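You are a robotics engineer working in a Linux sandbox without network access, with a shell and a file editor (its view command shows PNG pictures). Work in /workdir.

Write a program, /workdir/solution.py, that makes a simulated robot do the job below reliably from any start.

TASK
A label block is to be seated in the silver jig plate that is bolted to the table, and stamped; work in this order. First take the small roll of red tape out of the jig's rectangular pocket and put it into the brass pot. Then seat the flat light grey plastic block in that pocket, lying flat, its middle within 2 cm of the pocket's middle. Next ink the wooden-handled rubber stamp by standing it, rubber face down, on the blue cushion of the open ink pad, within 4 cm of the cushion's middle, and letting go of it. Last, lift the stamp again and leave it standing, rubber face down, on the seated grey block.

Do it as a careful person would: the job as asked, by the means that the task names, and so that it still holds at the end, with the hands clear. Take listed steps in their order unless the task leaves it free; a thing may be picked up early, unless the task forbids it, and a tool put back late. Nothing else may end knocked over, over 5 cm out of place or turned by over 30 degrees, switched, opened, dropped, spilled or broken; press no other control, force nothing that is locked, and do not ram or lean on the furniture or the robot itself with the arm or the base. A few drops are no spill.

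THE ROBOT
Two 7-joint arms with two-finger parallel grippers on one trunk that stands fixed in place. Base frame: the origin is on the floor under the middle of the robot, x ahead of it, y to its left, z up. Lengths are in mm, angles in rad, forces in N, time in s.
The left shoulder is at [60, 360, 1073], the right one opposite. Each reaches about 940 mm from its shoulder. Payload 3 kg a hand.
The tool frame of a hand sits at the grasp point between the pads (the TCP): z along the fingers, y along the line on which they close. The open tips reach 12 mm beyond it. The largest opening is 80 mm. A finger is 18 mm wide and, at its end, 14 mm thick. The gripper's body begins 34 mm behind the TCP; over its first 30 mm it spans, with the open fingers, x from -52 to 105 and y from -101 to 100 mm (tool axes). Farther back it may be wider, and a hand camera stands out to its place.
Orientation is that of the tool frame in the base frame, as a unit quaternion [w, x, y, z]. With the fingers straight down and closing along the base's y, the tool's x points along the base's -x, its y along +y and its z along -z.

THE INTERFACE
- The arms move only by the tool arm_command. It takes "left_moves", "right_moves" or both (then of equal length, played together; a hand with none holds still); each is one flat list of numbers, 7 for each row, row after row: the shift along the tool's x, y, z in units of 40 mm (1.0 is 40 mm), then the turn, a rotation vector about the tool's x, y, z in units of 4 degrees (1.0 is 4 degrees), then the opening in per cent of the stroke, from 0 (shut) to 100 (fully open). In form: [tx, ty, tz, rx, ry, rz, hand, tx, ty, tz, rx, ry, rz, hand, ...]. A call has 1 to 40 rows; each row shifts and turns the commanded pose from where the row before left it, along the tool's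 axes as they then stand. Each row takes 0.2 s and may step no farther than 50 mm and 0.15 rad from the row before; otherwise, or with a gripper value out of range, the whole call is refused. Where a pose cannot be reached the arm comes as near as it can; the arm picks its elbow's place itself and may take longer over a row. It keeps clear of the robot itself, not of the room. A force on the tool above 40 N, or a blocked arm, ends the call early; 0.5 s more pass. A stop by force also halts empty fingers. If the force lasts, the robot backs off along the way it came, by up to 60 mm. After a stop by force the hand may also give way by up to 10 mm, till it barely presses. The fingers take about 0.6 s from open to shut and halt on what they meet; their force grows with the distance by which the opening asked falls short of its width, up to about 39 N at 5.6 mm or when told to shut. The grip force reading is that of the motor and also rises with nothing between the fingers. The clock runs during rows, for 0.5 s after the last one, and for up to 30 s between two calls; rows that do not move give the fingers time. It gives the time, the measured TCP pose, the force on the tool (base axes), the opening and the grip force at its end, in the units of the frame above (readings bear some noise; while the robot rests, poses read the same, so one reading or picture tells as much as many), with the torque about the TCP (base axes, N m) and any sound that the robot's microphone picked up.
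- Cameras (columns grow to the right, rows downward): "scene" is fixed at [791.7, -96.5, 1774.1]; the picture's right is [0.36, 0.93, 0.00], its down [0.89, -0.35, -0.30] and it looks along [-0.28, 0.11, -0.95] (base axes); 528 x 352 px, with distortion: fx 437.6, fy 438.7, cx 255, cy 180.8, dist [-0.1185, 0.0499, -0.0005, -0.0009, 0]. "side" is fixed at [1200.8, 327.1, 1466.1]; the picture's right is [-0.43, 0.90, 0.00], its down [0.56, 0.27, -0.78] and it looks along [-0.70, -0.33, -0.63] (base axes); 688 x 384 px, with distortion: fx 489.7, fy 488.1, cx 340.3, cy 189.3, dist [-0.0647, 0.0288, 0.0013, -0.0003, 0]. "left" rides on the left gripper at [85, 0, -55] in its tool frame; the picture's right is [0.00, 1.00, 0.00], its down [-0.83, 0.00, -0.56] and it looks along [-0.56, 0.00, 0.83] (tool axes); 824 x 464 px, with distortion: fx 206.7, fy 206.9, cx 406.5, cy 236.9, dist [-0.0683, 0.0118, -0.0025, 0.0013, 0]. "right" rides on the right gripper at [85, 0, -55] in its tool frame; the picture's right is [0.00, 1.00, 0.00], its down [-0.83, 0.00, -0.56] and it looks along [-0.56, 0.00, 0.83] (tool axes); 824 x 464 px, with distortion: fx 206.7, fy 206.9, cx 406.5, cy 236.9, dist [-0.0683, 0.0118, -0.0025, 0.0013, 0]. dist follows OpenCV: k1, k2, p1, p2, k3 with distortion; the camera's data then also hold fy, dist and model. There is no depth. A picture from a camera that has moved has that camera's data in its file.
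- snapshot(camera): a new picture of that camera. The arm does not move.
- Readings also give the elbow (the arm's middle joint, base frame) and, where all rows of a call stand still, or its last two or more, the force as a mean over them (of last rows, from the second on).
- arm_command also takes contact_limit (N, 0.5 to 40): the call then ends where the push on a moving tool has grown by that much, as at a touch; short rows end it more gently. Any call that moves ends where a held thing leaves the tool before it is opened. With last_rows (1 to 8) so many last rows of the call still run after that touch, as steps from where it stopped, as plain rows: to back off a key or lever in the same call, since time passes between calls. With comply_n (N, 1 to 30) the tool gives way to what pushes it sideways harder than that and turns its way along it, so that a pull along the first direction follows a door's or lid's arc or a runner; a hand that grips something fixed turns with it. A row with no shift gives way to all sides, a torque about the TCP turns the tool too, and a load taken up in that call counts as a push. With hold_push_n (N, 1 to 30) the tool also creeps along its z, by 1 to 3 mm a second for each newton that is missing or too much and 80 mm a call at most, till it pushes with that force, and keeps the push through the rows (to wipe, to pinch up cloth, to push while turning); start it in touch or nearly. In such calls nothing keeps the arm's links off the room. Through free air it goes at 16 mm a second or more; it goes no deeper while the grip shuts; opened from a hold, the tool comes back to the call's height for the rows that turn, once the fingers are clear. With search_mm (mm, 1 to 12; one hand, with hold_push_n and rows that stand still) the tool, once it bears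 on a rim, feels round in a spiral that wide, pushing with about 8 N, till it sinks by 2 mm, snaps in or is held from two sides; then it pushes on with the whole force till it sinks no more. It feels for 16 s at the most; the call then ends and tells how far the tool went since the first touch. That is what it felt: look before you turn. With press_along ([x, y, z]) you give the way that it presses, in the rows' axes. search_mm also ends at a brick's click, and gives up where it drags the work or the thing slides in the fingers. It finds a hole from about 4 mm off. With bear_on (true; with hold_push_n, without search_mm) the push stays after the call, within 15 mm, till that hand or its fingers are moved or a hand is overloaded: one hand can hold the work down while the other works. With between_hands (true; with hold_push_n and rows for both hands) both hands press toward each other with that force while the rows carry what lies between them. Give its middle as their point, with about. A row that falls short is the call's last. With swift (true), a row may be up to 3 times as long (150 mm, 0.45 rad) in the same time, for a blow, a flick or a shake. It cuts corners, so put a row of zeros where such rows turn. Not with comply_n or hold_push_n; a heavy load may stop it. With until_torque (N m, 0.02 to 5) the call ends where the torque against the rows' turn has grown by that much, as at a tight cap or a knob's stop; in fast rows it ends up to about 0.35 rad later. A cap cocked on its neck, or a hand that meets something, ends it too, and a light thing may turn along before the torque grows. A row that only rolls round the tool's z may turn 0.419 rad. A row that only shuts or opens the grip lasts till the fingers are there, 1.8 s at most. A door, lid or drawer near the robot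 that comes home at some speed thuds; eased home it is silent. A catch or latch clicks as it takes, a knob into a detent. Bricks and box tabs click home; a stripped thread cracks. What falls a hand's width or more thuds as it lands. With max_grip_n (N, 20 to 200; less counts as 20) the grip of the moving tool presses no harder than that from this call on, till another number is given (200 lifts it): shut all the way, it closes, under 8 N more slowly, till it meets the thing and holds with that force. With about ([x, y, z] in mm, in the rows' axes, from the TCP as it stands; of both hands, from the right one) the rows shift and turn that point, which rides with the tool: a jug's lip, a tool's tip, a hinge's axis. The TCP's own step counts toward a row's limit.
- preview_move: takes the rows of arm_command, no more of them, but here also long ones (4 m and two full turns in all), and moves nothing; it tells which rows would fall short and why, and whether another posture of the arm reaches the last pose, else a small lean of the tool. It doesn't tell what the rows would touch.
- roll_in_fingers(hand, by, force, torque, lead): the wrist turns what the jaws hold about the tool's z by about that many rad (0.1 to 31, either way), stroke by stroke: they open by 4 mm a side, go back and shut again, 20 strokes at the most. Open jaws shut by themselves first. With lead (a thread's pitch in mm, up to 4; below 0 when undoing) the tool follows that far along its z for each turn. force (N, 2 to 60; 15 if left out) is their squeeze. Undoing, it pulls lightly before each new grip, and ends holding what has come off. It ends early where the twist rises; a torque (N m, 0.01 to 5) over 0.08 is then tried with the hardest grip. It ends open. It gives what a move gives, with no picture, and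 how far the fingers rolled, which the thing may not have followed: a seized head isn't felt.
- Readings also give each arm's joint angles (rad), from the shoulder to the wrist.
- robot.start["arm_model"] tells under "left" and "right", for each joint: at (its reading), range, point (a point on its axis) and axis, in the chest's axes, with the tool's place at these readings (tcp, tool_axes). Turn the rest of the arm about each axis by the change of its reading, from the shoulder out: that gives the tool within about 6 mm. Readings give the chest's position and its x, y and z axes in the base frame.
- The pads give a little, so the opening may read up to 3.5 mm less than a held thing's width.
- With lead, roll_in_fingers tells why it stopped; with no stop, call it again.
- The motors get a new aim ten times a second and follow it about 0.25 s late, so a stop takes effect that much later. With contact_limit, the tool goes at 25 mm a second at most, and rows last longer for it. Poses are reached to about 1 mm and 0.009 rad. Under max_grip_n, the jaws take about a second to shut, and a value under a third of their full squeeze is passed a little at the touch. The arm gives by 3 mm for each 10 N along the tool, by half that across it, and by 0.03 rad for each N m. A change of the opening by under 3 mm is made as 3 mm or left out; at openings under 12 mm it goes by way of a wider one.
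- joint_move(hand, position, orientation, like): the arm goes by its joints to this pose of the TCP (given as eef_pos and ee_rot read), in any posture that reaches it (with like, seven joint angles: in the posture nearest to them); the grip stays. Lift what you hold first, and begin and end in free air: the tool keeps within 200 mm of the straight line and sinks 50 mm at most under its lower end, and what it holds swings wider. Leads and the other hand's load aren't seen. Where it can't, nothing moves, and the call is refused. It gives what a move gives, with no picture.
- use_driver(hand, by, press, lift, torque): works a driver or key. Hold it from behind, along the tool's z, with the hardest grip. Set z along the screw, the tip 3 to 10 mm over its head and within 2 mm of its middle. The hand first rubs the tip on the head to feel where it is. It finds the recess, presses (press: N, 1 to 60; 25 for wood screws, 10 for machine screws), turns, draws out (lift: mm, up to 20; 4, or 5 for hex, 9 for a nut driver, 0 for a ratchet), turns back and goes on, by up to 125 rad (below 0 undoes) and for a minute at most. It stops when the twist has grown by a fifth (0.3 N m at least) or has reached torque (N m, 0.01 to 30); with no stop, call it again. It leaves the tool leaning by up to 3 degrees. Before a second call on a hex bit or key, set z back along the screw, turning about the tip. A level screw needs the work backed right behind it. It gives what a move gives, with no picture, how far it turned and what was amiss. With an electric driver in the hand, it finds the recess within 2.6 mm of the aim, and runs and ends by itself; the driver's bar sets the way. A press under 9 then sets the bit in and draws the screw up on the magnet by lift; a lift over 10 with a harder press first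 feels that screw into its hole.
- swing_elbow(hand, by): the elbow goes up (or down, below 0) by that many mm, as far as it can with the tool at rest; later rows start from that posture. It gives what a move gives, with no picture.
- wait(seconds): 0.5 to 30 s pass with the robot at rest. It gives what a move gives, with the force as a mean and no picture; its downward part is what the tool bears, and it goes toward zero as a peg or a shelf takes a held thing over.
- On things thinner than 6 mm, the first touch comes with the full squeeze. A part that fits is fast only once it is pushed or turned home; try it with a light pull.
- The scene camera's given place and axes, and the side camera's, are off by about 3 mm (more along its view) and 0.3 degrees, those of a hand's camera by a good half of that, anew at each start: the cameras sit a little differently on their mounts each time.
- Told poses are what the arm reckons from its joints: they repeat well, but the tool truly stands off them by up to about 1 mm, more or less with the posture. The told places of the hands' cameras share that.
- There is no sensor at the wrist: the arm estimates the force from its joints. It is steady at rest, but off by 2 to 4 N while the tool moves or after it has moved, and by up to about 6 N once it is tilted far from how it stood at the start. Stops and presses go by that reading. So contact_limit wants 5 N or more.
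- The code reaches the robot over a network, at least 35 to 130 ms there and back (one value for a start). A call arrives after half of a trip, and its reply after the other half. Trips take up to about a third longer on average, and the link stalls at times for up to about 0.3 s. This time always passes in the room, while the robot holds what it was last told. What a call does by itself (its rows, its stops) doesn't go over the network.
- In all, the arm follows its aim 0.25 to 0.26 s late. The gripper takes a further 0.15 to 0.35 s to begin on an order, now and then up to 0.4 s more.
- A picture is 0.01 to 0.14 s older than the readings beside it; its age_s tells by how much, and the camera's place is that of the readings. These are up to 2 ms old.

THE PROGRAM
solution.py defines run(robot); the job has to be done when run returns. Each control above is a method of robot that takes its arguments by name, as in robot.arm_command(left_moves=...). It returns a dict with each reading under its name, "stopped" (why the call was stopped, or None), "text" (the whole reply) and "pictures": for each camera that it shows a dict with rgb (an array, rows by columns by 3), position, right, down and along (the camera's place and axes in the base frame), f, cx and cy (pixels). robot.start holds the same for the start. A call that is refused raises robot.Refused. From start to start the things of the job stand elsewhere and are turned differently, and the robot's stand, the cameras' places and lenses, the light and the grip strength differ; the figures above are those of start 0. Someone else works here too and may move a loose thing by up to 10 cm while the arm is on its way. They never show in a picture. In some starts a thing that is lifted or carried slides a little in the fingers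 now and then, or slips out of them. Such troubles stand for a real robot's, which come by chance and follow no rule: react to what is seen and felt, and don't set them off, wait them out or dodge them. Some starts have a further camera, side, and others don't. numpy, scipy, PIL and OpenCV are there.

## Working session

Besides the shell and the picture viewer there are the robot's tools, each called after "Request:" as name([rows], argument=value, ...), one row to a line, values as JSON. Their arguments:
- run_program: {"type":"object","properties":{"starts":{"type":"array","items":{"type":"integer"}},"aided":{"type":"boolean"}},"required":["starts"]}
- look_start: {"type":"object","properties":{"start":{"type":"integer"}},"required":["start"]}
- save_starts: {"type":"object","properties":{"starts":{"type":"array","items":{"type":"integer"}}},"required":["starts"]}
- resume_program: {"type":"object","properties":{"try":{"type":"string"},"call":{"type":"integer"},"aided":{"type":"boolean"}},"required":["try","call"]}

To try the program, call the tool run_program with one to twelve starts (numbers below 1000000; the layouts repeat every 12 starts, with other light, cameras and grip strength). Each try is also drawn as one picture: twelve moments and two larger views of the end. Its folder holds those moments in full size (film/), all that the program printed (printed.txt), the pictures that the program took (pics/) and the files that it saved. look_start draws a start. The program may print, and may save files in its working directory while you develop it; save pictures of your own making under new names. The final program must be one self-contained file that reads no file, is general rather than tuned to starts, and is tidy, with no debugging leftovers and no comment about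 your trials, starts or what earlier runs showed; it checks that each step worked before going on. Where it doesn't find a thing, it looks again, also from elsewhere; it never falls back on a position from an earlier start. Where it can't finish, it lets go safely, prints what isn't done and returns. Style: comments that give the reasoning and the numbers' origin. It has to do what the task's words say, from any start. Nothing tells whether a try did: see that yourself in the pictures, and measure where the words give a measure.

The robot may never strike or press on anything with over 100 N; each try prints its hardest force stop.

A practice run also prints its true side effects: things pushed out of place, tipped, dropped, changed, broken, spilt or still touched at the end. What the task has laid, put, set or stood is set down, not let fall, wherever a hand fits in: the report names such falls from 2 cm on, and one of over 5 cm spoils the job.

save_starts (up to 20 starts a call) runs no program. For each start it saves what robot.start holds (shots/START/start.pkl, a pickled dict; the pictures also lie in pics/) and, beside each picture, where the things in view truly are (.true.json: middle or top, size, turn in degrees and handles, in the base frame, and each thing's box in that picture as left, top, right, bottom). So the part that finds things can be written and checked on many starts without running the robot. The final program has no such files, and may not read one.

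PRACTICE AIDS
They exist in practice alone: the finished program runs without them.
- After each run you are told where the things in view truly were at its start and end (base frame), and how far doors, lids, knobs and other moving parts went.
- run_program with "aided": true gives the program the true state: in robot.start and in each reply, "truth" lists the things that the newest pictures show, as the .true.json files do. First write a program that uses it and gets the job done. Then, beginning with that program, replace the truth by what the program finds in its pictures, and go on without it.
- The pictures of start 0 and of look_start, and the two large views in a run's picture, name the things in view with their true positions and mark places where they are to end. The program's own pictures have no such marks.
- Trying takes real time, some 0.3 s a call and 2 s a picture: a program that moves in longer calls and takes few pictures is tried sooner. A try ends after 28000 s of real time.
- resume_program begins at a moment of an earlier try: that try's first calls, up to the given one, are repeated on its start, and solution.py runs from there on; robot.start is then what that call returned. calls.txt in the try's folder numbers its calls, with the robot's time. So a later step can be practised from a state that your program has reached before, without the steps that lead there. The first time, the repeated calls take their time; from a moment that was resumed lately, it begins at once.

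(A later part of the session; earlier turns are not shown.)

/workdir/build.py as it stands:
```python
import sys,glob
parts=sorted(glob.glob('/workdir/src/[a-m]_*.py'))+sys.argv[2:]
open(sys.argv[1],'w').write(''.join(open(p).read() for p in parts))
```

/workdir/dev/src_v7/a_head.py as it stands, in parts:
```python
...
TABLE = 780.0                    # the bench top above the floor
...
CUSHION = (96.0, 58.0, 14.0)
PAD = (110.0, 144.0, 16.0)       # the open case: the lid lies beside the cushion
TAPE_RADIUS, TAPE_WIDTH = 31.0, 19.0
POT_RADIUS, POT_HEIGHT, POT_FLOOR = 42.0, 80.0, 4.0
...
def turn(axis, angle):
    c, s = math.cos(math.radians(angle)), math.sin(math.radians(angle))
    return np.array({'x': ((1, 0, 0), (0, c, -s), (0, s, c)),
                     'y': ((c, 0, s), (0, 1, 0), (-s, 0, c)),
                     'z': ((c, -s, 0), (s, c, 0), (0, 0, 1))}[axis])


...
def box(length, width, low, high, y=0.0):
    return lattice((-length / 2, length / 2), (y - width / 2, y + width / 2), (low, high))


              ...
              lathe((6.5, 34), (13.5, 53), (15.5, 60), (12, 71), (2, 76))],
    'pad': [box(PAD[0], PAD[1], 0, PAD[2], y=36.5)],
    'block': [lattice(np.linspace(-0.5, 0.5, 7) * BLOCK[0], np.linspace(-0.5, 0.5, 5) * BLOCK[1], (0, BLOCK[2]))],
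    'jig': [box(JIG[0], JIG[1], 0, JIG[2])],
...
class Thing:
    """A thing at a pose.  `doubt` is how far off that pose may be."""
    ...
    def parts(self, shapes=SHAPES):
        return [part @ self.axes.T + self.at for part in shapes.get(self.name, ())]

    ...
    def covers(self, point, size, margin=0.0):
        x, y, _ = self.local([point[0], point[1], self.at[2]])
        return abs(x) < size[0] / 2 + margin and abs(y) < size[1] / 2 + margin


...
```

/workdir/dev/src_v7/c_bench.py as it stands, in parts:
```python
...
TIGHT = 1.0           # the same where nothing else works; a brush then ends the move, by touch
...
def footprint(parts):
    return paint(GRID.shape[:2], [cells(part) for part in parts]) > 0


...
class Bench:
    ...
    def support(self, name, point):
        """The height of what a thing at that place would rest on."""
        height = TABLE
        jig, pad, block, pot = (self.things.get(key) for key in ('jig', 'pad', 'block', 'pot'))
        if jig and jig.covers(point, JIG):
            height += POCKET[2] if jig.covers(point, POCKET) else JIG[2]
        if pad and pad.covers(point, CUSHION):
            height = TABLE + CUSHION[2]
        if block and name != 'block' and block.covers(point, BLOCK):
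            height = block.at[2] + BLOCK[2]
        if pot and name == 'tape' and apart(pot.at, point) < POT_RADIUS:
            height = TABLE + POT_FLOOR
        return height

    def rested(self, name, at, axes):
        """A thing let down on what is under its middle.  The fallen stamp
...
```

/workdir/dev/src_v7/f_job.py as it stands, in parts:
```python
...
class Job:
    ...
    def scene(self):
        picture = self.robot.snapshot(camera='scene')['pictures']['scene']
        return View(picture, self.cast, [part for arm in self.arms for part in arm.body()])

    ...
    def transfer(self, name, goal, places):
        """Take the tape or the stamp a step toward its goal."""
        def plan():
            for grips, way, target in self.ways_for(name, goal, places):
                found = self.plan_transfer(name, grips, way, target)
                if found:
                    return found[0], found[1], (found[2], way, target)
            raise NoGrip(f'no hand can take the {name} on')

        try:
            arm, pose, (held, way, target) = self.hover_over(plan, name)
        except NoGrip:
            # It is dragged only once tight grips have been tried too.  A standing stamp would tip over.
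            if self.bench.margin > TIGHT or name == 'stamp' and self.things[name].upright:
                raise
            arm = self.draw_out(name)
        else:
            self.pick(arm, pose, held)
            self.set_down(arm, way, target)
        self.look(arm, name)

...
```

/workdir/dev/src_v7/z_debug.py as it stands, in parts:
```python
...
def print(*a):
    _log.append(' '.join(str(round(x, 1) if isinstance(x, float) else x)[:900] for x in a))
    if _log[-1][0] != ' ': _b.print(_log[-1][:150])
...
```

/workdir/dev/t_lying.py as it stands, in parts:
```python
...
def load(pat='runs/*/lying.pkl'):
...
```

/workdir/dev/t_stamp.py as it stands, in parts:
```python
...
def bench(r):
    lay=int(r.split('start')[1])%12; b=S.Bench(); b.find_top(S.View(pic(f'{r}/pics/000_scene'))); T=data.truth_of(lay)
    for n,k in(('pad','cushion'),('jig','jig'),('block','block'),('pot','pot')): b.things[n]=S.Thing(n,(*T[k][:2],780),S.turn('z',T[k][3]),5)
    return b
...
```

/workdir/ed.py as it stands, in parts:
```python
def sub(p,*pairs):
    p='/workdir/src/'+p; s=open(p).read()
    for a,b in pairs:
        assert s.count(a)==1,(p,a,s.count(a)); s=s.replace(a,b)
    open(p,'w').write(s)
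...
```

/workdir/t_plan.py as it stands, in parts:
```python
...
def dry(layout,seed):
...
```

```bash
cd /workdir; cat src/e_plan.py; cat src/z_debug.py | head -110
```

```text
# ---------------------------------------------------------------- planning

HOVER = 60.0  # the hand looks once more from this far above a grip
# How far from the shoulder they can be delivered: into the pot the hand has to be upright, with the stamp it may lean.
REACH = {'tape': 800.0, 'stamp': 880.0}


def cost_of(option):
    return option[0]


def strain(arm, pose, points, obstacles):
    """How awkward a pose is, or None where it is out of reach or in something's way."""
    slack, twist = min(arm.slack(pose), arm.slack(shifted(pose, HOVER * UP))), abs(arm.twist(pose))
    if slack < 5 or twist > 152:
        return None
    wrist = arm.wrist(pose)  # with its bulge it takes 80 mm
    clearance = min(obstacles.clearance(placed(points, pose)),
                    obstacles.clearance(wrist[None]) - 80, wrist[2] - TABLE - 80)
    failures = sum(apart(pose, other) < 40 and np.abs(wrap(pose - other)[3:]).max() < 25 for other in arm.shunned)
    if clearance < obstacles.margin or failures > 2:
        return None
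    return max(35 - slack, 0) + 0.14 * max(30 - clearance, 0) ** 2 + 0.3 * max(twist - 110, 0) + 60 * failures


def stretch(arm, point, limit):
    """The cost of reaching out near to a limit, or beyond it."""
    distance = apart(arm.shoulder, point)
    return 0.1 * max(distance - limit + 100, 0) + 100 * (distance > limit)


def effort(start, end):
    """The cost of a move, on the scale of `strain`."""
    change = np.abs(end - start)
    return 0.02 * np.linalg.norm(change[:3]) + 0.05 * change[3] + 0.1 * change[4:].sum()


def ranked(arm, start, options, gap, obstacles, spread=15.0):
    """The possible ones of (cost, pose, note), cheapest first, with the move from
    start and their strain added; those dearer than the best by the spread are left out."""
    options = [(cost, arm.wound(pose), note) for cost, pose, note in options]
    options = sorted(((cost + effort(start, pose), pose, note) for cost, pose, note in options), key=cost_of)
    result, best = [], np.inf
    for cost, pose, note in options:
        if cost > best + spread:
            break
        extra = strain(arm, pose, hand_points(gap), obstacles)
        if extra is not None:
            result.append((cost + extra, pose, note))
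            best = min(best, cost + extra)
    return sorted(result, key=cost_of)


def taut(heights):
    """The lowest string that passes over all these heights."""
    heights, index = np.array(heights), np.arange(len(heights))
    for first, last in itertools.combinations(index, 2):
        span = index[first:last + 1]
        heights[span] = np.maximum(heights[span], np.interp(span, (first, last), heights[[first, last]]))
    return heights


def paths(arm, bench, goal):
    """Ways to a pose over or round what stands between, the best first.

    A load is carried low, so that it takes no harm if it slips, and over the bench.
    """
    start, held, points = arm.pose, arm.held, hand_points(round(arm.gap))
    obstacles = bench.obstacles(but=[held.name] if held else [], with_top=True)
    margin, detours = 25.0, [0]
    if held:
        points = np.vstack([points, *held.parts()])
        margin, detours = 15.0, [0, 50, -50, 100, -100, 160, -160]
    across = heading(bearing(goal - start) + 90)
    found = []
    for detour in detours:
        via = shifted((start + goal) / 2, detour * across)
        if detour and on_map(bench.inside, placed(held.at, via)) < 50:
            continue
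        path = np.array([start, *between(start, via, 25.0, 7.0), *between(via, goal, 25.0, 7.0)])
        needed = np.array([pose[2] + obstacles.lift(placed(points, pose), margin) for pose in path])
        needed = np.max([needed, np.append(needed[1:], 0), np.append(0, needed[:-1])], axis=0)
        needed[[0, -1]] = np.maximum(needed[[0, -1]], (start[2], goal[2]))
        path[:, 2] = taut(np.maximum(needed, TABLE))
        found.append((3 * path[:, 2].mean() + 0.4 * (apart(start, via) + apart(via, goal)), [*path, goal]))
    return [path for _, path in sorted(found, key=cost_of)]


def route(arm, bench, poses, spare=0.0):
    """The best way to the first of these poses that the arm can take from its present
    posture, so that it also gets through the others and up again.  Or None."""
    obstacles, beyond = bench.all_round(), [*poses[1:], arm.aloft(poses[-1])]
    return next((path for path in paths(arm, bench, poses[0])
                 if arm.chain.follow(arm.joints, [arm.pose, *path, *beyond], obstacles, spare) is not None), None)


YAWS = range(0, 360, 15)


def tips_below(pitch):
    """How far the fingers' lowest corners are under the TCP."""
    return TIP * math.cos(math.radians(pitch)) + 9 * math.sin(math.radians(abs(pitch)))


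# Each of these yields (cost, the hand's pose, the thing as it would lie in the hand).


def grip_about(thing, point, yaw, pitch, depth):
    """A grip with the pads about a point and the fingers' lowest corners that deep under it."""
    pose = pose_at(point + (tips_below(pitch) - depth) * UP - 0.1 * pitch * heading(yaw), yaw, pitch)
    return pose, in_hand(thing, pose)


def grips_on_flat_tape(tape):
    """From outside, leaning by 30 degrees, so that a quarter turn stands it on edge with
    the hand still off the bench.  The fingers' lowest corners stay 6 mm above its underside."""
    for yaw in YAWS:
        yield 0.0, *grip_about(Thing('tape', tape.at, turn('z', yaw)), tape.at, yaw, 30, 3.0)


def grips_on_standing_tape(tape):
    """By its faces, near the top of its wall: so it reaches the pot's floor while the
    gripper's body is still above the rim.  The ring is round, so any lean gives the same hold."""
    held = Thing('tape', (0, 0, 26), turn('x', 90))
    for side, pitch in itertools.product((90, -90), (0, 15, -15, 30, -30)):
        pose = pose_at(tape.at, bearing(tape.axes[:, 2]) + side, pitch)
        yield 0.2 * abs(pitch), shifted(pose, -axes_of(pose) @ held.at), held


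def grips_on_standing_stamp(stamp):
    """By the round knob, from any side; leaning the hand adds up to 105 mm of reach."""
    for yaw, pitch in itertools.product(YAWS, (0, 15, -15, 30, -30, 45, -45, -55)):
        pose = pose_at(stamp.at + (KNOB - 2) * UP, yaw, pitch)
        yield 0.3 * abs(pitch), pose, in_hand(stamp, pose)


def grips_askew_on_stamp(stamp):
    """The same with the closing line tipped too, which turns the wide gripper edgewise to a
    tall neighbour.  Up to 25 degrees both pads still meet the knob, above its neck."""
    for yaw, pitch, roll in itertools.product(YAWS, (0, 15, -15, 30, -30, 45, -45), (12, -12, 25, -25)):
        pose = pose_at(stamp.at + (KNOB - 2) * UP, yaw, pitch, roll)
        yield 0.3 * abs(pitch) + 0.6 * abs(roll), pose, in_hand(stamp, pose)


def grips_on_lying_stamp(stamp):
    """By the knob, from its end, leaning so that a quarter turn stands it up."""
    knob = stamp.at + KNOB * stamp.axes[:, 2]
    for (side, pitch), skew in itertools.product(((0, -35), (0, -45), (0, -55), (180, 35)), (0, 20, -20)):
        yaw = bearing(stamp.axes[:, 2]) + side + skew
        yield 0.5 * (abs(pitch + 45) + abs(skew)), *grip_about(stamp, knob, yaw, pitch, 9.0)


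def grips_anyhow(thing):
    """Any hold that will do to carry the tape or the fallen stamp out of a bad place, lying as it lies."""
    axis = bearing(thing.axes[:, 2])
    if thing.name == 'tape':
        holds = [(0, (0, 0, 0), YAWS if thing.upright else (axis, axis + 180))]
    else:  # the knob; the base by its length or its width; the base by its thickness, beside the neck
        holds = [(0, (0, 0, KNOB), np.add.outer((axis, axis + 180), (0, 20, -20)).ravel())]
        holds += [(10 + 5 * across, (x, 0, 8.5), bearing(thing.axes[:, across]) + np.array([90, -90]))
                  for x, across in ((0, 0), (22, 1), (-22, 1), (22, 2), (-22, 2))
                  if abs(thing.axes[2, across]) < 0.1 and x * thing.axes[2, 0] > -5]
    for cost, point, yaws in holds:
        for yaw, pitch in itertools.product(yaws, (30, 15, 0, -15, -30, -45)):
            yield cost + 0.2 * abs(pitch), *grip_about(thing, thing.at + thing.axes @ point, yaw, pitch,
                                                       3.0 if thing.upright else 9.0)


# Each of these yields (cost, the hand's pose with the thing set down, None).

def places_on_edge(held, rests):
    """The tape on edge.  The closing line stays level, and a tilt in the fingers is undone."""
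    tilt = np.degrees(np.arctan2(-held.axes[0, 2], -held.axes[2, 2]))  # 30 as gripped flat
    side, pitches = (0, [wrap(tilt - 90, 180)]) if abs(held.axes[1, 2]) < 0.5 else (90, [0, 15, 30])
    for (cost, rest), pitch in itertools.product(rests, pitches):
        pose = pose_at(rest.at, bearing(rest.axes[:, 2]) + side, max(pitch, -64))
        yield cost + 0.2 * max(pitch, 0), shifted(pose, -axes_of(pose) @ held.at), None


def places_in_pot(held, pot):
    """The fingers' roots have 5 mm of room in the mouth, so the hand may lean but little."""
    for yaw, pitch in itertools.product(YAWS, (0, 6, -6, 12, -12)):
        pose = pose_at(pot.at + (POT_FLOOR + TAPE_RADIUS) * UP, yaw, pitch)
        yield 2.0 * abs(pitch), shifted(pose, -axes_of(pose) @ held.at), None


def places_on_face(held, base, size):
    """The stamp on the cushion or the block, its whole rubber 4 mm in from the face's edges."""
    top = base.at + size[2] * UP
    for angle in (0, 10, -10, 20, -20, 30, -30, 45, -45, 60, -60, 90):
        reach = np.abs(turn('z', angle)[:2, :2]) @ (31, 16)
        room = np.array(size[:2]) / 2 - reach - 4
        if room.min() < 0:
            continue
        for flip, along, across in itertools.product((0, 180), (0, 1, -1), (0, 1, -1)):
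            offset = np.minimum(room, (18, 10)) * (along, across)
            at = top + base.axes @ [*offset, 0]
            yield (0.25 * abs(angle) + 1.2 * np.linalg.norm(offset),
                   hand_for(held, at, turn('z', base.yaw + angle + flip)), None)


def places_on_bench(held, spots):
    for (cost, spot), yaw in itertools.product(spots, range(0, 360, 30)):
        yield cost, hand_for(held, spot, turn('z', yaw)), None


def places_like(held, rests):
    for cost, rest in rests:
        yield cost, hand_for(held, rest.at, rest.axes), None


def views_from_above(point):
    """The camera at a point; straight under it, it sees no side faces of what lies there.
    It looks 34 degrees toward the fingers, so the hand leans the other way."""
    for yaw in range(0, 360, 30):
        pose = pose_at(point, yaw, -18)
        yield 0.0, shifted(pose, -axes_of(pose) @ CAMERA), None


def presses_on(block, spot, angles):
    """Both fingertips on the block about a spot, as far apart as it has room for."""
    for angle, pitch in itertools.product(angles, (0, 15, -15, 30, -30)):
        room = np.array(BLOCK[:2]) / 2 - np.abs(spot) - 12
        gap = min(2 * np.min(room / np.maximum(np.abs(heading(angle + 90)[:2]), 0.01)) - 14, 72)
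        at = block.at + block.axes @ [*spot, 0] + (BLOCK[2] + tips_below(pitch)) * UP
        yield 0.2 * (72 - gap) + 0.5 * abs(pitch) + 3 * (pitch < 0), pose_at(at, block.yaw + angle, pitch), round(gap)


def presses_on_top(thing):
    """The shut fingertips on the tape, or on the fallen stamp's base or knob, which are both 32 mm thick."""
    if thing.name == 'tape':
        tops = [(0, (*thing.at[:2], thing.parts()[0][:, 2].max()))]
    else:
        tops = [(cost, thing.at + thing.axes @ point + 16 * UP) for cost, point in (
            (0, (0, 0, 8.5)), (10, (22, 0, 8.5)), (10, (-22, 0, 8.5)), (20, (0, 0, KNOB)))]
    for (cost, top), yaw, pitch in itertools.product(tops, YAWS, (0, 15, -15, 30, -30, 45, -45)):
        yield cost + 0.3 * abs(pitch), pose_at(top + tips_below(pitch) * UP, yaw, pitch)


class Scoop:
    """The hand as it holds the block by its faces.

    Its fingers point along a heading and slope down; `side` says whether its
    camera is to their left (1) or their right (-1).
    """

    OVERHANG = 26.0  # of the block's 80 mm: its middle stays 14 mm on the bench
    BITE = 19.0      # how far the lower finger reaches under it, 7 mm short of the bench

    def __init__(self, arm, side, forward, slope):
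        self.arm, self.side, self.forward = arm, side, heading(forward)
        self.angles = (forward - 90 * side, 0.0, -(90 - slope) * side)
        self.along = self.forward * np.cos(np.radians(slope)) - UP * np.sin(np.radians(slope))
        self.above = self.forward * np.sin(np.radians(slope)) + UP * np.cos(np.radians(slope))

    def with_tip(self, point, gap):
        """The pose that has the lower fingertip's inner edge at a point."""
        return self.arm.wound(pose_at(point - TIP * self.along + gap / 2 * self.above, *self.angles))

    def with_far_edge(self, point):
        """The pose that has the held block's lower far edge at a point."""
        return self.with_tip(point - (BLOCK[1] - self.BITE) * self.along, BLOCK[2])

    def taking(self, middle):
        """The way to a block at the edge with the jaws 40 mm open: down beside the bench, in
        with the lower tip 14 mm under the block, up till that tips it, and away with it."""
        far_edge = middle + BLOCK[1] / 2 * self.forward
        under = self.with_tip(far_edge - (BLOCK[1] - self.BITE) * self.forward - 14 * UP, 40.0)
        before, grip = shifted(under, -35 * self.along), self.with_far_edge(far_edge)
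        return [shifted(before, 50 * UP - 10 * self.forward), shifted(before, -10 * self.forward), before,
                under, grip, shifted(grip, 25 * UP + 30 * self.forward)]

    def laying(self, middle):
        """The way to lay the block: down on its far edge; then, with the jaws 48 mm open, the
        lower fingertip lets the near edge down along an arc, and is drawn out from under it."""
        far_edge = middle + BLOCK[1] / 2 * self.forward
        down = self.with_far_edge(far_edge)
        arc = [self.with_tip(far_edge + reach * (np.sin(slope) * UP - np.cos(slope) * self.forward), 48.0)
               for slope, reach in zip(np.radians([30, 20, 13, 11]), (66, 70, 74, 78))]
        return [shifted(down, 25 * UP), down, *arc, shifted(arc[-1], -18 * self.forward),
                shifted(arc[-1], 60 * UP - 28 * self.forward)]


def grip_width(held):
    if held.name == 'tape':
        return TAPE_WIDTH if abs(held.axes[1, 2]) > 0.5 else 2 * TAPE_RADIUS
    if held.name == 'stamp':  # by its base or by its knob
        return np.abs(held.axes[1]) @ (62, 32, 17) if np.linalg.norm(held.at) < 40 else 30.0
    return BLOCK[2]


def opening_for(held):
    """The opening with which the fingers come to a thing and leave it."""
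    return min(round(grip_width(held)) + 30, STROKE)


# ======================= debug only
import time as _time, pickle as _pickle, builtins as _b
np.set_printoptions(precision=1, suppress=True, linewidth=220)
_TN = {'tape': 'insulating tape', 'pot': 'brass oil pot', 'block': 'plastic test coupon', 'jig': 'pocket of the coupon jig', 'stamp': 'rubber stamp', 'pad': 'ink pad'}
_S = {'truth': [], 'n': 0, 't': 0, 'pics': [], 'calls': []}
def _true(name):
    for t in _S['truth'] or []:
        if t['name'] == _TN[name] and (('top' in t) == (name in ('jig', 'pad'))): return t
class _Robot:
    def __init__(s, robot): s.r = robot; s.start = robot.start; s.Refused = robot.Refused; _S['truth'] = robot.start.get('truth')
    def __getattr__(s, k):
        f = getattr(s.r, k)
        def g(**kw):
            r = f(**kw); _S['n'] += 1; _S['t'] = r.get('time_s', _S['t'])
            _S['calls'].append((_S['n'], k, kw, {q: v for q, v in r.items() if q.startswith(('left_', 'right_')) or q == 'stopped'}))
            if k == 'snapshot':
                _S['truth'] = r.get('truth'); _S['pic'] = r['pictures'][kw['camera']]
                _S['pics'].append((_S['n'], kw['camera'], _S['pic']['position'], {n: _true(n) for n in _TN}))
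                for n in _TN:
                    t = _true(n)
                    if t:
                        c = np.array(t.get('centre', t.get('top'))); o = _S.get(n)
                        if o is None or np.linalg.norm(o - c) > 1.5: print(f"      true {n} {c} yaw {t['yaw']:.0f} tilt {t.get('tilt', 0):.0f}  [{_S['n']}]"); _S[n] = c
            if k == 'joint_move': print(f"      hop {kw['hand']} off {np.degrees(np.abs(np.array(r[kw['hand'] + '_joint angles']) - kw['like']).max()):.0f}")
            if r.get('stopped') and 'as much as was asked' not in r['stopped']: print('      STOP', _S['n'], r['stopped'])
            if k == 'arm_command' and 'sound' in r['text'].lower(): print('      SOUND', _S['n'], [l for l in r['text'].split('\n') if 'sound' in l.lower()])
            return r
        return g
_update = Bench.update
def _upd(self, view, wanted, others=(), **k):
    old = dict(self.things); found = _update(self, view, wanted, others, **k); out = ''
    for n in NAMES:
        th = self.things.get(n)
        if th is not None and th is not old.get(n):
            t = _true(n); out += f' | {n}'
            if t:
                c = np.array(t.get('centre', t.get('top'))); mid = th.at + th.axes @ [0, 0, 39 if n == 'stamp' else 0]
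                out += f" e{(mid - c)[:2]}" + (f" {wrap(th.yaw - t['yaw'], 180):.1f}d" if n not in ('pot', 'tape') else '')
            else: out += f' {th.at} {th.yaw:.0f}'
            out += f" ±{th.doubt:.0f}" + ('' if th.upright else ' LYING')
    print(f"    see[{_S['n']}]{out}", *(['MISSING', found] if found else []))
    return found
Bench.update = _upd
def _trace(cls, name):
    f = getattr(cls, name)
    def g(self, *a, **k):
        print(f"  > {name} [{_S['n']}] t={_S['t']:.0f}", *[x.side if isinstance(x, Arm) else x for x in a if isinstance(x, (str, np.ndarray, Arm, int))], *([a[1][1]] if name == 'lay' else [a[0].at, a[0].yaw] if name == 'probe' else []))
        return f(self, *a, **k)
    setattr(cls, name, g)
for _n in ('transfer', 'pick', 'set_down', 'probe', 'scoop', 'lay', 'settle_block', 'survey', 'put_away', 'draw_out'): _trace(Job, _n)
def _guard(name):
    f = getattr(Job, name)
    def g(self):
        try: return f(self)
        except Setback: raise
        except Exception:
            import traceback; print('CRASH', traceback.format_exc()[-900:]); raise
    setattr(Job, name, g)
for _n in ('step', 'begin', 'survey', 'back_off'): _guard(_n)
_ch = Arm.check_hold
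def _check(self, view):
    h0 = self.held; _ch(self, view); h = self.held; t = _true(h.name); th = in_room(h, self.pose)
    e = th.at + th.axes @ [0, 0, 39 if h.name == 'stamp' else 0] - t['centre'] if t else None
    print(f"    hold {h.name}", f"moved {h.at - h0.at} {np.degrees(np.arcsin((h.axes @ h0.axes.T)[0, 2])):.1f}d" if h is not h0 else '', f"err {e} tilt {np.degrees(np.arccos(min(abs(th.axes[2, 2]), 1))):.0f} true {t and t['tilt']}")
Arm.check_hold = _check
_feel = Arm.feel
def _f(self, pose, force=6.0):
    r = _feel(self, pose, force)
    if r: print(f"    touch [{_S['n']}] short by {self.pose[:3] - pose[:3]}")
    return r
Arm.feel = _f
_move = Arm.move
def _m(self, *poses, **k):
    q = self.chain.follow(self.joints, [self.pose, *poses], Obstacles([(0, np.zeros(GRID.shape[:2]))], 0)) if len(poses) > 4 else None
    _move(self, *poses, **k)
    if q is not None and np.abs(q - self.joints).max() > 0.2: print('      MODEL', np.degrees(q).round(), np.degrees(self.joints).round())
Arm.move = _m
_rub = Job.rub
def _r(self, arm, *poses):
    print(f"    rub dz {arm.pose[2] - poses[-1][2]:.1f} by {(poses[-1] - arm.pose)[[0, 1, 3]]}"); _rub(self, arm, *poses)
Job.rub = _r
_foj = Bench.find_on_jig
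def _fj(self, view):
    th = _foj(self, view); t = _true('block'); j = self.things['jig']
    print('    on jig', j.local(th.at)[:2], round(wrap(th.yaw - j.yaw, 180), 1), 'err', t and (th.at - t['centre'])[:2]); return th
Bench.find_on_jig = _fj
_log = []
def print(*a):
    _log.append(' '.join(str(round(x, 1) if isinstance(x, float) else x)[:900] for x in a))
    if _log[-1][0] != ' ': _b.print(_log[-1][:150])
_run = run
def run(robot):
    try: _run(_Robot(robot))
    except Exception:
        import traceback; print(traceback.format_exc()[-900:])
    print('END t', _S['t'], 'calls', _S['n'], 'cpu', round(_time.process_time()))
    open('log.txt', 'w').write('\n'.join(_log) + '\n'); _pickle.dump(_S['pics'], open('pics.pkl', 'wb')); _pickle.dump(_S['calls'], open('calls.pkl', 'wb'))
_bip = Bench.block_in_place
def _bi(self, view):
    r = _bip(self, view); t = _true('block'); print(f"    under hand[{_S['n']}]", r, 'off', t and (self.things['block'].at - t['centre'])[:2]); return r
Bench.block_in_place = _bi
```

```bash
cd /workdir; ls runs/044_start3021/pics | tail -12; cat shots/0/*/*scene.true.json 2>/dev/null | head -5; ls shots/0 shots/0/*; python3 - <<'E'
import json,glob
f=glob.glob('/workdir/shots/0/**/*scene.true.json',recursive=True)[0]
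for t in json.load(open(f)) if isinstance(json.load(open(f)),list) else json.load(open(f)).get('things'):
    if 'pad' in t['name'] or 'lid' in t['name']: print(t)
E
```

```text
205_left.json
205_left.png
208_left.json
208_left.png
215_scene.json
215_scene.png
216_scene.json
216_scene.png
217_scene.json
217_scene.png
218_scene.json
218_scene.png
{"time_s": 0.0, "things": [{"name": "insulating tape", "centre": [656.0, -194.0, 799.0], "size": [62.0, 62.0, 19.0], "yaw": 28.0, "tilt": 0, "foot_top_z": [790.0, 809.0], "box": [175, 259, 205, 288]}, {"name": "brass oil pot", "centre": [682.0, 135.0, 820.0], "size": [84.0, 82.0, 80.0], "yaw": 138.0, "tilt": 0, "foot_top_z": [780.0, 860.0], "box": [314, 206, 356, 248]}, {"name": "plastic test coupon", "centre": [630.0, -14.0, 786.0], "size": [120.0, 80.0, 12.0], "yaw": -90.0, "tilt": 0, "foot_top_z": [780.0, 792.0], "box": [231, 208, 292, 261]}, {"name": "pocket of the coupon jig", "top": [660.0, -200.0, 790.0], "size": [124.0, 84.0], "yaw": -90.0}, {"name": "rubber stamp", "centre": [802.0, 83.0, 819.0], "size": [62.0, 32.0, 78.0], "yaw": -7.0, "tilt": 0, "foot_top_z": [780.0, 858.0], "handles": [[802.0, 83.0, 841.0]], "box": [320, 274, 343, 305]}, {"name": "ink pad", "top": [635.0, 288.0, 794.0], "size": [96.0, 58.0], "yaw": 38.0}, {"name": "green start button", "centre": [590.0, -585.0, 873.0], "handles": [[590.0, -585.0, 878.0]], "moves": "slides", "axis": [0.0, 0.0, -1.0], "now": -0.0, "shut_open": [0.0, 5.0], "box": [-10, 300, 3, 312]}, {"name": "ink pad", "centre": [612.0, 317.0, 788.0], "size": [110.0, 144.0, 16.0], "yaw": 38.0, "tilt": 0, "foot_top_z": [780.0, 796.0], "box": [354, 143, 419, 214]}, {"name": "speed dial", "centre": [720.0, -620.0, 874.0], "handles": [[720.0, -620.0, 880.0]], "moves": "turns", "axis": [0.0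, 0.0, -1.0], "pivot": [720.0, -620.0, 864.0], "now": 90.0, "shut_open": [0.0, 270.0], "box": [-9, 364, 4, 367]}, {"name": "red stop button", "centre": [590.0, -650.0, 873.0], "handles": [[590.0, -650.0, 878.0]], "moves": "slides", "axis": [0.0, 0.0, -1.0], "now": -0.0, "shut_open": [0.0, 5.0]}, {"name": "spindle plug", "centre": [680.0, -484.0, 700.0], "size": [40.0, 40.0, 66.0], "yaw": 180.0, "tilt": 90, "foot_top_z": [680.0, 720.0], "box": [75, 319, 100, 340]}]}shots/0/start.pkl

shots/0:
pics
start.pkl

shots/0/pics:
000_left.json
000_left.png
000_left.true.json
000_right.json
000_right.png
000_right.true.json
000_scene.json
000_scene.png
000_scene.true.json
000_side.json
000_side.png
000_side.true.json
{'name': 'ink pad', 'top': [635.0, 288.0, 794.0], 'size': [96.0, 58.0], 'yaw': 38.0}
{'name': 'ink pad', 'centre': [612.0, 317.0, 788.0], 'size': [110.0, 144.0, 16.0], 'yaw': 38.0, 'tilt': 0, 'foot_top_z': [780.0, 796.0], 'box': [354, 143, 419, 214]}
```

```bash
cd /workdir; python3 - <<'E'
from PIL import Image
a=Image.open('runs/044_start3021/pics/205_left.png'); b=Image.open('runs/044_start3021/pics/208_left.png')
m=Image.new('RGB',(1400,700))
m.paste(a.crop((250,60,600,410)).resize((700,700),Image.LANCZOS),(0,0)); m.paste(b.crop((250,60,600,410)).resize((700,700),Image.LANCZOS),(700,0)); m.save('/tmp/m.png')
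E
```

```text
(no output)
```

View /tmp/m.png

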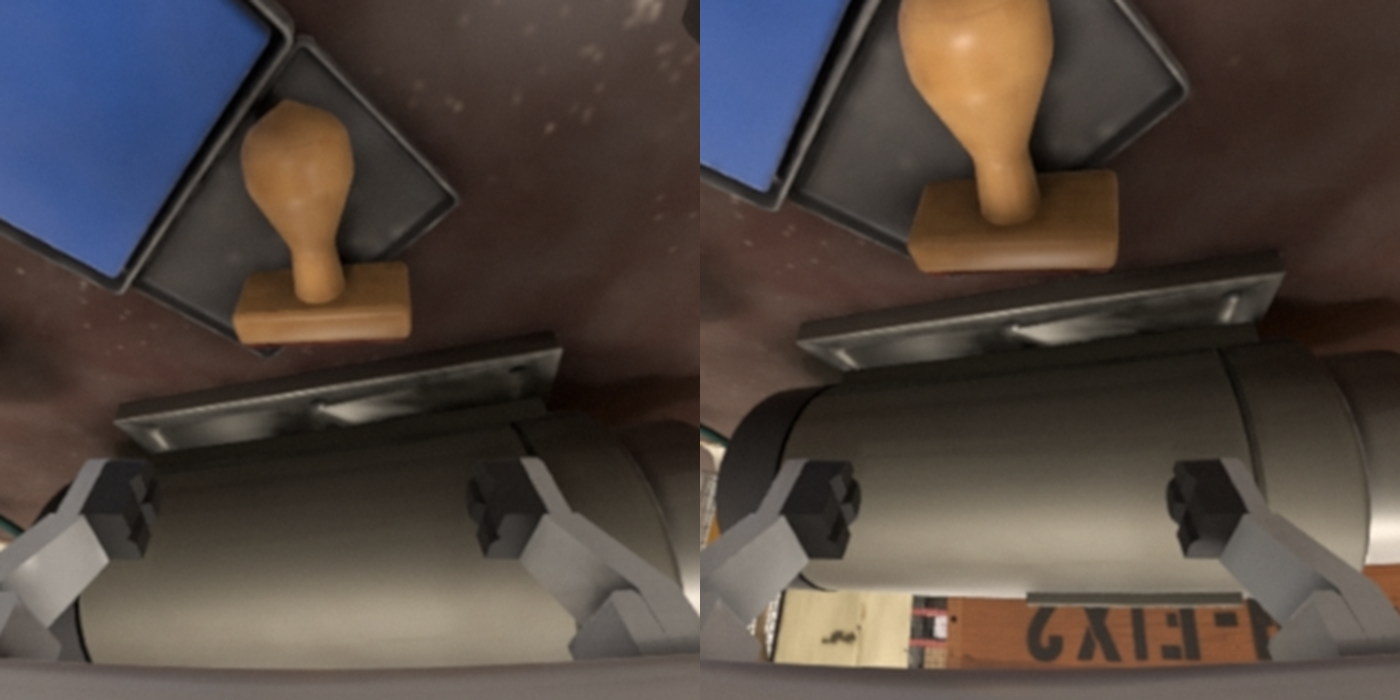

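```bash
cd /workdir; grep -n "PAD" src/*.py; python3 - <<'E'
from ed import sub
sub('a_head.py',
("PAD = (110.0, 144.0, 16.0)       # the open case: the lid lies beside the cushion\n",
 "CASE = (110.0, 72.0, 16.0)       # round the cushion\nLID = (110.0, 72.0, 6.0)         # lies open beside the case\n"),
("    'pad': [box(PAD[0], PAD[1], 0, PAD[2], y=36.5)],\n",
 "    'pad': [box(*CASE[:2], 0, CASE[2]), box(*LID[:2], 0, LID[2], y=CASE[1] + 1)],\n"))
sub('c_bench.py',
("""        if pad and pad.covers(point, CUSHION):
            height = TABLE + CUSHION[2]
""","""        if pad and pad.covers(point, CUSHION):
            height = TABLE + CUSHION[2]
        if pad and pad.covers(point - CASE[1] * pad.axes[:, 1], LID):
            height = TABLE + LID[2]
"""))
sub('f_job.py',
("""            # It is dragged only once tight grips have been tried too.  A standing stamp would tip over.
            if self.bench.margin > TIGHT or name == 'stamp' and self.things[name].upright:
                raise
""","""            # It is dragged only once tight grips have been tried too.  A standing
            # stamp would tip over, and what lies on the pad would take the pad along.
            thing = self.things[name]
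            on_pad = (footprint(thing.parts()) & footprint(self.things['pad'].parts())).any()
            if self.bench.margin > TIGHT or name == 'stamp' and thing.upright or on_pad:
                raise
"""))
E
grep -n "support(" src/*.py; cat off.py; cat dev/z_drop.py
```

```text
src/a_head.py:25:PAD = (110.0, 144.0, 16.0)       # the open case: the lid lies beside the cushion
src/a_head.py:77:    'pad': [box(PAD[0], PAD[1], 0, PAD[2], y=36.5)],
src/c_bench.py:116:    def support(self, name, point):
src/c_bench.py:136:        floor = TABLE if name in ('pot', 'pad') else self.support(name, at + (body.min(axis=0) + body.max(axis=0)) / 2)
src/c_bench.py:138:            floor = np.mean([self.support(name, at + axes @ (x, 0, 8.5)) for x in (-25, 25)])
src/c_bench.py:139:            slope = (self.support(name, at + KNOB * axes[:, 2]) - floor) / KNOB
import json,cv2,numpy as np,subprocess,importlib,sys
subprocess.run(['python3','build.py','/tmp/sol_off.py']); sys.path.insert(0,'/tmp')
import sol_off as S
def pic(p):
    d=json.load(open(p+'.json')); d['rgb']=cv2.imread(p+'.png')[...,::-1]; return d

# practice only: tip the stamp over near the flat things, several times a try
_D = {'left': 4, 'rng': None, 'views': []}
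_sd = Job.set_down
def _sd2(self, arm, places, target):
    held = arm.held
    if held.name != 'stamp' or not _D['left'] or not ({'pad', 'block'} & set(target)) or abs(np.linalg.norm(held.at) - 60) > 8 or not self.things['stamp'].upright:
        return _sd(self, arm, places, target)
    rng = _D['rng'] = _D['rng'] or np.random.default_rng(int(self.things['jig'].at[0] * 1000) + 1)
    for _ in range(40):
        base = self.things[rng.choice(['jig', 'pad'])]; part = base.parts()[0]; mid = part.mean(axis=0)
        size = np.array((JIG if base.name == 'jig' else PAD)[:2]) / 2; k = rng.integers(2); loc = rng.uniform(-1, 1, 2) * size; loc[k] = rng.choice([-1, 1]) * (size[k] + rng.uniform(-25, 20))
        at = mid + base.axes @ [*loc, 0]; at[2] = 845
        if on_map(self.bench.inside, at) < 75: continue
        opts = []
        for yaw in YAWS:
            for pitch in (-45, -30, 0, 30, 45):
                pose = pose_at(at, yaw, pitch); th = in_room(held, pose)
                if 0.2 < th.axes[2, 2] < 0.72:
                    pts = np.vstack(th.parts()); pose = shifted(pose, (*(at - th.at - 39 * th.axes[:, 2])[:2], 812 - pts[:, 2].min()))
                    if self.bench.obstacles(['stamp']).clearance(np.vstack(in_room(held, pose).parts())) > 5: opts.append((rng.uniform(0, 30), pose, None))
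        try: _, poses, _ = self.choose(opts, 80, ['stamp'], [arm], 30.0)
        except Setback: continue
        _D['left'] -= 1; print('DROP near', base.name, at[:2].round())
        self.travel(arm, poses); arm.move(poses[1]); arm.held = None; arm.set_gap(80.0); arm.set_gap(80.0); arm.move(shifted(arm.pose, -35 * axes_of(arm.pose)[:, 2] + 10 * UP), step=8.0)
        raise Slip('test drop')
    return _sd(self, arm, places, target)
Job.set_down = _sd2
_fc = Bench.find_coloured
def _fc2(self, view, name, least, within):
    t = _true('stamp')
    if name == 'stamp' and t and t['tilt'] > 20 and least < 0.7:
        _D['views'].append(dict(n=_S['n'], truth=t, at=view.at, cast=view.cast, pic={k: v for k, v in _S['pic'].items()}, seen=np.packbits(view.seen),
                                things={k: (v.at.copy(), v.axes.copy(), v.doubt) for k, v in self.things.items()}, top=np.packbits(self.top), within=within))
    return _fc(self, view, name, least, within)
Bench.find_coloured = _fc2
_sc = View.sort_colours
def _sc2(self, rgb, cast): self.cast = cast; _sc(self, rgb, cast)
View.sort_colours = _sc2
_run3 = run
def run(robot):
    global _b
    class _Q:
        @staticmethod
        def print(s):
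            if not s.startswith(('A setback', 'DROP')): __builtins__['print'](s) if isinstance(__builtins__, dict) else __builtins__.print(s)
    _b = _Q
    _run3(robot); _pickle.dump(_D['views'], open('lying.pkl', 'wb'))
```

```bash
cd /workdir; sed -i 's/LID = (110.0, 72.0, 6.0) /LID = (110.0, 72.0, 7.0) /' src/a_head.py; sed -i 's/(JIG if base.name == .jig. else PAD)\[:2\]/(JIG if base.name == "jig" else (110, 144))[:2]/; s/part = base.parts()\[0\]/part = np.vstack(base.parts())/' dev/z_drop.py; grep -n "PAD" -r t_plan.py dev/t_lying.py dev/z_drop.py dev/rerun.py; cat t_plan.py; cat mc.sh
```

```text
# dry run of the planner: kinematics only, beliefs are the truth.  t_plan.py layout[:seed] ...
import sys,time; sys.path.insert(0,'/workdir')
from off import *; import data
from scipy.spatial.transform import Rotation as R
np.set_printoptions(precision=0,suppress=True,linewidth=200)
HOOK=None; LOG=[]; VERB='-v' in sys.argv
def say(*a):
    LOG.append(' '.join(str(x) for x in a))
class Fake:
    class Refused(Exception): pass
    def __init__(s,st): s.start=dict(st); s.r=dict(st); s.ch={k:S.Chain(st,k) for k in('left','right')}; s.hops=0; s.rows=0; s.low=99
    def put(s,side,q):
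        P,_,T=s.ch[side].frames(q); x,y,z,w=R.from_matrix(T).as_quat()
        s.r={**s.r,side+'_joint angles':q,side+'_eef_pos':P[7],side+'_ee_rot':[w,x,y,z],'stopped':None}
        if s.job.bench.fixtures: s.low=min(s.low,s.ch[side].clearance(q,s.ob))
    def joint_move(s,hand,position,orientation,like):
        s.hops+=1; s.put(hand,np.array(like)); return s.r
    def preview_move(s,**k): return {'text':'ok'}
    def arm_command(s,**k):
        side='left' if 'left_moves' in k else 'right'; ch=s.ch[side]; q=np.array(s.r[side+'_joint angles'])
        P,_,T=ch.frames(q); p=P[7]; s.r={**s.r,'stopped':None}
        if s.job.bench.fixtures: s.ob=s.job.bench.obstacles(but=['tape','stamp'],with_top=True)
        for row in np.reshape(k[side+'_moves'],(-1,7)):
            assert np.linalg.norm(row[:3])*40<=50 and np.radians(np.linalg.norm(row[3:6])*4)<=0.15,row
            s.rows+=1; p=p+T@row[:3]*40; T=T@R.from_rotvec(row[3:6]*4,degrees=True).as_matrix()
            q2=ch.solve(q,S.pose_of(p,T))
            if q2 is None or (q2<ch.low).any() or (q2>ch.high).any(): say('   FELL SHORT',side,p,None if q2 is None else np.degrees(q2)); break
            q=q2; s.put(side,q)
        s.r={**s.r,side+'_finger_gap':row[6]*0.8 if row[6]>0 else s.width}
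        return s.r
def dry(layout,seed):
    CL=[]; LOG.clear(); st=data.start(layout); f=Fake(st); f.width=12
    job=S.Job(f); f.job=job; b=job.bench
    views=[S.View(st['pictures'][k],S.colour_cast(st['pictures'][k])) for k in('scene','right','left')]
    b.find_top(views[0],views[1:]); T=data.truth_of(layout)
    b.inward=T['jig'][3]+90; b.edge=b.edge+S.heading(b.inward)*(b.from_edge(T['jig'][:3])-110)
    for n,k,z in(('pad','cushion',780),('jig','jig',780),('block','block',780),('pot','pot',780),('tape','tape',799.5),('stamp','stamp',780)):
        b.things[n]=S.Thing(n,(*T[k][:2],z),S.turn('z',T[k][3]),5)
    job.scene=lambda:None; job.charted=True
    for job.busy in job.arms: job.retire()
    ref=f'dev/begin/{layout}'
    import os
    if os.path.exists(ref+'_scene.png'):
        views=[S.View(pic(ref+'_'+k)) for k in('scene','right','left')]; e,i=b.edge,b.inward; b.find_top(views[0],views[1:]); b.edge,b.inward=e,i
    b.chart_fixtures(views,[a.shoulder for a in job.arms])
    if seed>=300:
        U=data.truth_of(seed-300); Rz=S.turn('z',T['jig'][3]-U['jig'][3])
        for n,k in(('pad','cushion'),('block','block'),('pot','pot'),('tape','tape'),('stamp','stamp')):
            at=Rz@(np.array(U[k][:3])-U['jig'][:3])+T['jig'][:3]; at[2]=b.things[n].at[2]
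            b.things[n]=S.Thing(n,at,Rz@S.turn('z',U[k][3]),5)
        say('mixed',{n:t.at[:2] for n,t in b.things.items()})
    elif seed>=100:
        rng=np.random.default_rng(seed*12+layout); T=b.things
        if seed<200:
            n='tape'; ends=(T['jig'].at,T['pot'].at); job.still_to_do=lambda:['tape']*(not b.tape_in_pot())
        else:
            n='stamp'; job.inked=bool(rng.integers(2)); ends=(T['pad'].at,T['jig'].at if job.inked else T['stamp'].at); job.seated=True
            T['tape']=S.Thing('tape',T['pot'].at+35*S.UP,S.turn('x',90),5); T['block']=job.pocket(T['block'])
        ob=b.obstacles(but=[n])
        for _ in range(500):
            at=ends[0]+rng.uniform(0,1)*(ends[1]-ends[0])+rng.uniform(0,70)*S.heading(rng.uniform(0,360))
            ax=S.turn('z',rng.uniform(0,360))@([np.eye(3),S.turn('x',90)][seed%2] if n=='tape' else [np.eye(3),S.turn('x',91),S.turn('x',91),S.turn('y',109)][seed%4])
            at[2]=780-min((np.vstack(S.SHAPES[n])@ax.T)[:,2].min(),0)
            new=S.Thing(n,at,ax,5); pts=S.GRID[S.footprint(new.parts())]+780*S.UP
            if ob.clearance(pts)>0 and S.on_map(b.inside,at)>35: T[n]=new; say('put',n,at,'upright' if new.upright else 'lying',ob.clearance(pts)); break
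    elif seed:
        rng=np.random.default_rng(seed*12+layout); n=['tape','block','stamp','pot','pad'][seed%5]; th=b.things[n]
        ob=b.obstacles(but=[n])
        for _ in range(300):
            at=th.at+rng.uniform(50,100)*S.heading(rng.uniform(0,360)); at[2]=789.5 if n=='tape' else 780
            new=S.Thing(n,at,S.turn('z',rng.uniform(-25,25))@th.axes,5); pts=S.GRID[S.footprint(new.parts())]+780*S.UP
            if ob.clearance(pts)>5 and S.on_map(b.inside,at)>35: b.things[n]=new; say('moved',n,th.at,at); break
    b.update=lambda *a,**k:[]; b.find_on_jig=lambda v:b.things["block"]; b.fit_edge=lambda *a:True; b.block_in_place=lambda v:True
    for a in job.arms: a.view=lambda:None; a.calibrate=lambda:None; a.check_hold=lambda v:None
    def feel(arm,pose,force=6.):
        who=sys._getframe(1).f_code.co_name; touch=who in('set_down','probe','draw_out') or (who=='lay' and arm.held)
        arm.move(S.shifted(pose,(11.5 if who=='set_down' else 5.5)*S.UP*bool(touch)),step=20.)
        if who in('pick','set_down','probe'): CL.append(round(S.Obstacles(b.fixtures,0).clearance(S.placed(S.HAND,arm.pose))))
        return bool(touch)
    S.Arm.feel=feel
    def wrapm(name):
        g=getattr(job,name)
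        def h(*a):
            if name=='pick': f.width=S.grip_width(a[2]); say(' pick',a[2].name,a[0].side,a[1])
            if name=='scoop': f.width=12; say(' scoop',a[0].side,a[1],b.things['block'].at)
            if name=='lay': say(' lay',a[1][1],np.degrees(a[0].joints))
            r=g(*a)
            if name=='lay': say('   end',np.degrees(a[0].joints))
            if name=='draw_out': say(' pick','draw',r.side,r.pose,b.things[a[0]].at)
            if name=='press': say(' press',r[0].side,r[0].pose,'->',r[1][:4])
            if name=='set_down': say('  down',a[2],a[0].pose)
            return r
        setattr(job,name,h)
    for n in('pick','set_down','scoop','lay','press','draw_out'):
        if hasattr(job,n): wrapm(n)
    if HOOK: HOOK(job,f)
    S.print=say; J=S.Job; S.Job=lambda r:job; t0=time.process_time()
    try: S.run(f)
    finally: S.Job=J
    bad=[l for l in LOG if 'setback' in l or 'SHORT' in l]
    picks=''.join(l.split()[1][0]+l.split()[2][0].upper()+' ' for l in LOG if l.startswith(' pick'))
    print(f"{layout}:{seed} {LOG[-1][:40]} {picks} press {sum(l.startswith(' press') for l in LOG)} hops {f.hops} rows {f.rows} link {f.low:.0f} fix {min(CL+[999])} cpu {time.process_time()-t0:.0f} trouble {len(bad)}",LOG[0] if seed else '',*[l[:110] for l in dict.fromkeys(bad)][:2],flush=True)
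    if VERB: print('\n'.join(list(dict.fromkeys(LOG))[:40]))
for a in sys.argv[1:]*(__name__=='__main__'):
    if a[0]!='-': l,_,s=a.partition(':'); dry(int(l),int(s or 0))
#!/bin/bash
# mc.sh "seedsA" "seedsB"
A=""; for s in $1; do for l in 0 1 2 3 4 5 6 7 8 9 10 11; do A="$A $l:$s"; done; done
B=""; for s in $2; do for l in 0 1 2 3 4 5 6 7 8 9 10 11; do B="$B $l:$s"; done; done
export OMP_NUM_THREADS=1 OPENBLAS_NUM_THREADS=1
python3 t_plan.py $A > /tmp/pa.txt 2>&1 & sleep 3; python3 t_plan.py $B > /tmp/pb.txt 2>&1; wait
grep -c . /tmp/pa.txt /tmp/pb.txt; grep -h -v "trouble 0" /tmp/pa.txt /tmp/pb.txt | cut -c1-260
```

```bash
cd /workdir; cat > /tmp/t_lid.py <<'E'
import sys; sys.path.insert(0,'/workdir'); sys.argv=['x','-v']
import t_plan as P, pickle, numpy as np
S=P.S
for run,layout,n in (('044_start3021',3021%12,174),('044_start3020',3020%12,294),('044_start3020',3020%12,348)):
    V=pickle.load(open(f'/workdir/runs/{run}/lying.pkl','rb'))
    v=[x for x in V if x['n']>n][0]
    def hook(job,f):
        for k,(at,ax,d) in v['things'].items(): job.things[k]=S.Thing(k,at,ax,d)
        st=job.things['stamp']; job.things['stamp']=job.bench.rested('stamp',st.at,S.turn('z',st.yaw)@S.turn('x',91 if st.axes[2,1]>0 else -91))
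        print(job.things['stamp'].at, v['truth']['centre'], job.things['stamp'].at+39*job.things['stamp'].axes[:,2]); job.seated=True
    P.HOOK=hook; P.dry(layout,0)
E
python3 /tmp/t_lid.py 2>&1 | cut -c1-200
```

```text
[750. 323. 800.] [709.0, 329.0, 801.0] [711. 328. 802.]
9:0 All done. sL sL  press 0 hops 2 rows 185 link 91 fix 35 cpu 6 trouble 2  A setback: no hand can take the stamp on.
A setback: no hand can take the stamp on.
 pick stamp left [ 685.  330.  808. -167.  -35.    0.]
  down ['pad'] [649. 266. 919.  59.  48.  31.]
 pick stamp left [655. 268. 853.  -0.  30.   0.]
  down ['jig', 'block'] [ 659. -249.  921.  -34.   30.    0.]
All done.
[700. 320. 800.] [662.0, 330.0, 799.0] [663. 331. 797.]
8:0 All done. sL sL  press 0 hops 2 rows 183 link 83 fix 30 cpu 4 trouble 2  A setback: no hand can take the stamp on.
A setback: no hand can take the stamp on.
 pick stamp left [638. 340. 801. -37.  35.   0.]
  down ['pad'] [689. 228. 918.  81. -54.  36.]
 pick stamp left [693. 222. 853. -45.  45.   0.]
  down ['jig', 'block'] [ 660. -250.  921.   -5.   45.    0.]
All done.
[616. 241. 797.] [643.0, 266.0, 805.0] [644. 268. 796.]
8:0 All done. sL sL sL  press 0 hops 2 rows 250 link 53 fix 21 cpu 5 trouble 0 
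 pick stamp left [625. 249. 802.  44. -30.   0.]
  down [] [ 646.  -74.  862. -196.  -30.    0.]
 pick stamp left [ 593.  -59.  801. -196.  -45.    0.]
  down ['pad'] [691. 280. 920. -46.  46.   0.]
 pick stamp left [695. 276. 853. -45.  45.   0.]
  down ['jig', 'block'] [ 659. -250.  921.   -9.   45.    0.]
All done.
```

```bash
cd /workdir; export OMP_NUM_THREADS=1 OPENBLAS_NUM_THREADS=1; python3 t_plan.py 0 1 2 3 4 5 > /tmp/pa.txt 2>&1 & sleep 3; cd /workdir; OMP_NUM_THREADS=1 python3 t_plan.py 6 7 8 9 10 11 > /tmp/pb.txt 2>&1; wait; cat /tmp/pa.txt /tmp/pb.txt | cut -c1-200; python3 build.py solution.py; awk 'length>120{print FILENAME": "FNR": "length}' solution.py; python3 -m pyflakes solution.py 2>&1 | head; wc solution.py
```

```text
0:0 All done. tL tL sL sL  press 1 hops 3 rows 529 link 36 fix 38 cpu 13 trouble 0 
1:0 All done. tR tL sL sL  press 1 hops 2 rows 553 link 32 fix 29 cpu 14 trouble 0 
2:0 All done. tR tR sL sL  press 1 hops 5 rows 491 link 64 fix 29 cpu 12 trouble 0 
3:0 All done. tL tR sR sR  press 1 hops 2 rows 580 link 44 fix 38 cpu 12 trouble 0 
4:0 All done. tR tL sL sL  press 1 hops 4 rows 576 link 19 fix 35 cpu 12 trouble 0 
5:0 All done. tR tR sR sR  press 1 hops 0 rows 431 link 34 fix 22 cpu 11 trouble 0 
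6:0 All done. tL tL sL sL  press 1 hops 3 rows 526 link 37 fix 38 cpu 11 trouble 0 
7:0 All done. tR tL sR sR  press 1 hops 3 rows 519 link 38 fix 42 cpu 11 trouble 0 
8:0 All done. tR tR sL sL  press 1 hops 3 rows 466 link 54 fix 32 cpu 10 trouble 0 
9:0 All done. tR tL sL sL  press 1 hops 2 rows 579 link 32 fix 55 cpu 11 trouble 0 
10:0 All done. tR tR sL sL  press 1 hops 4 rows 494 link 30 fix 25 cpu 16 trouble 0 
11:0 All done. tR tL sR sR  press 1 hops 2 rows 519 link 40 fix 40 cpu 12 trouble 0 
python3.13: No module named pyflakes
  2055  13141 104922 solution.py
```

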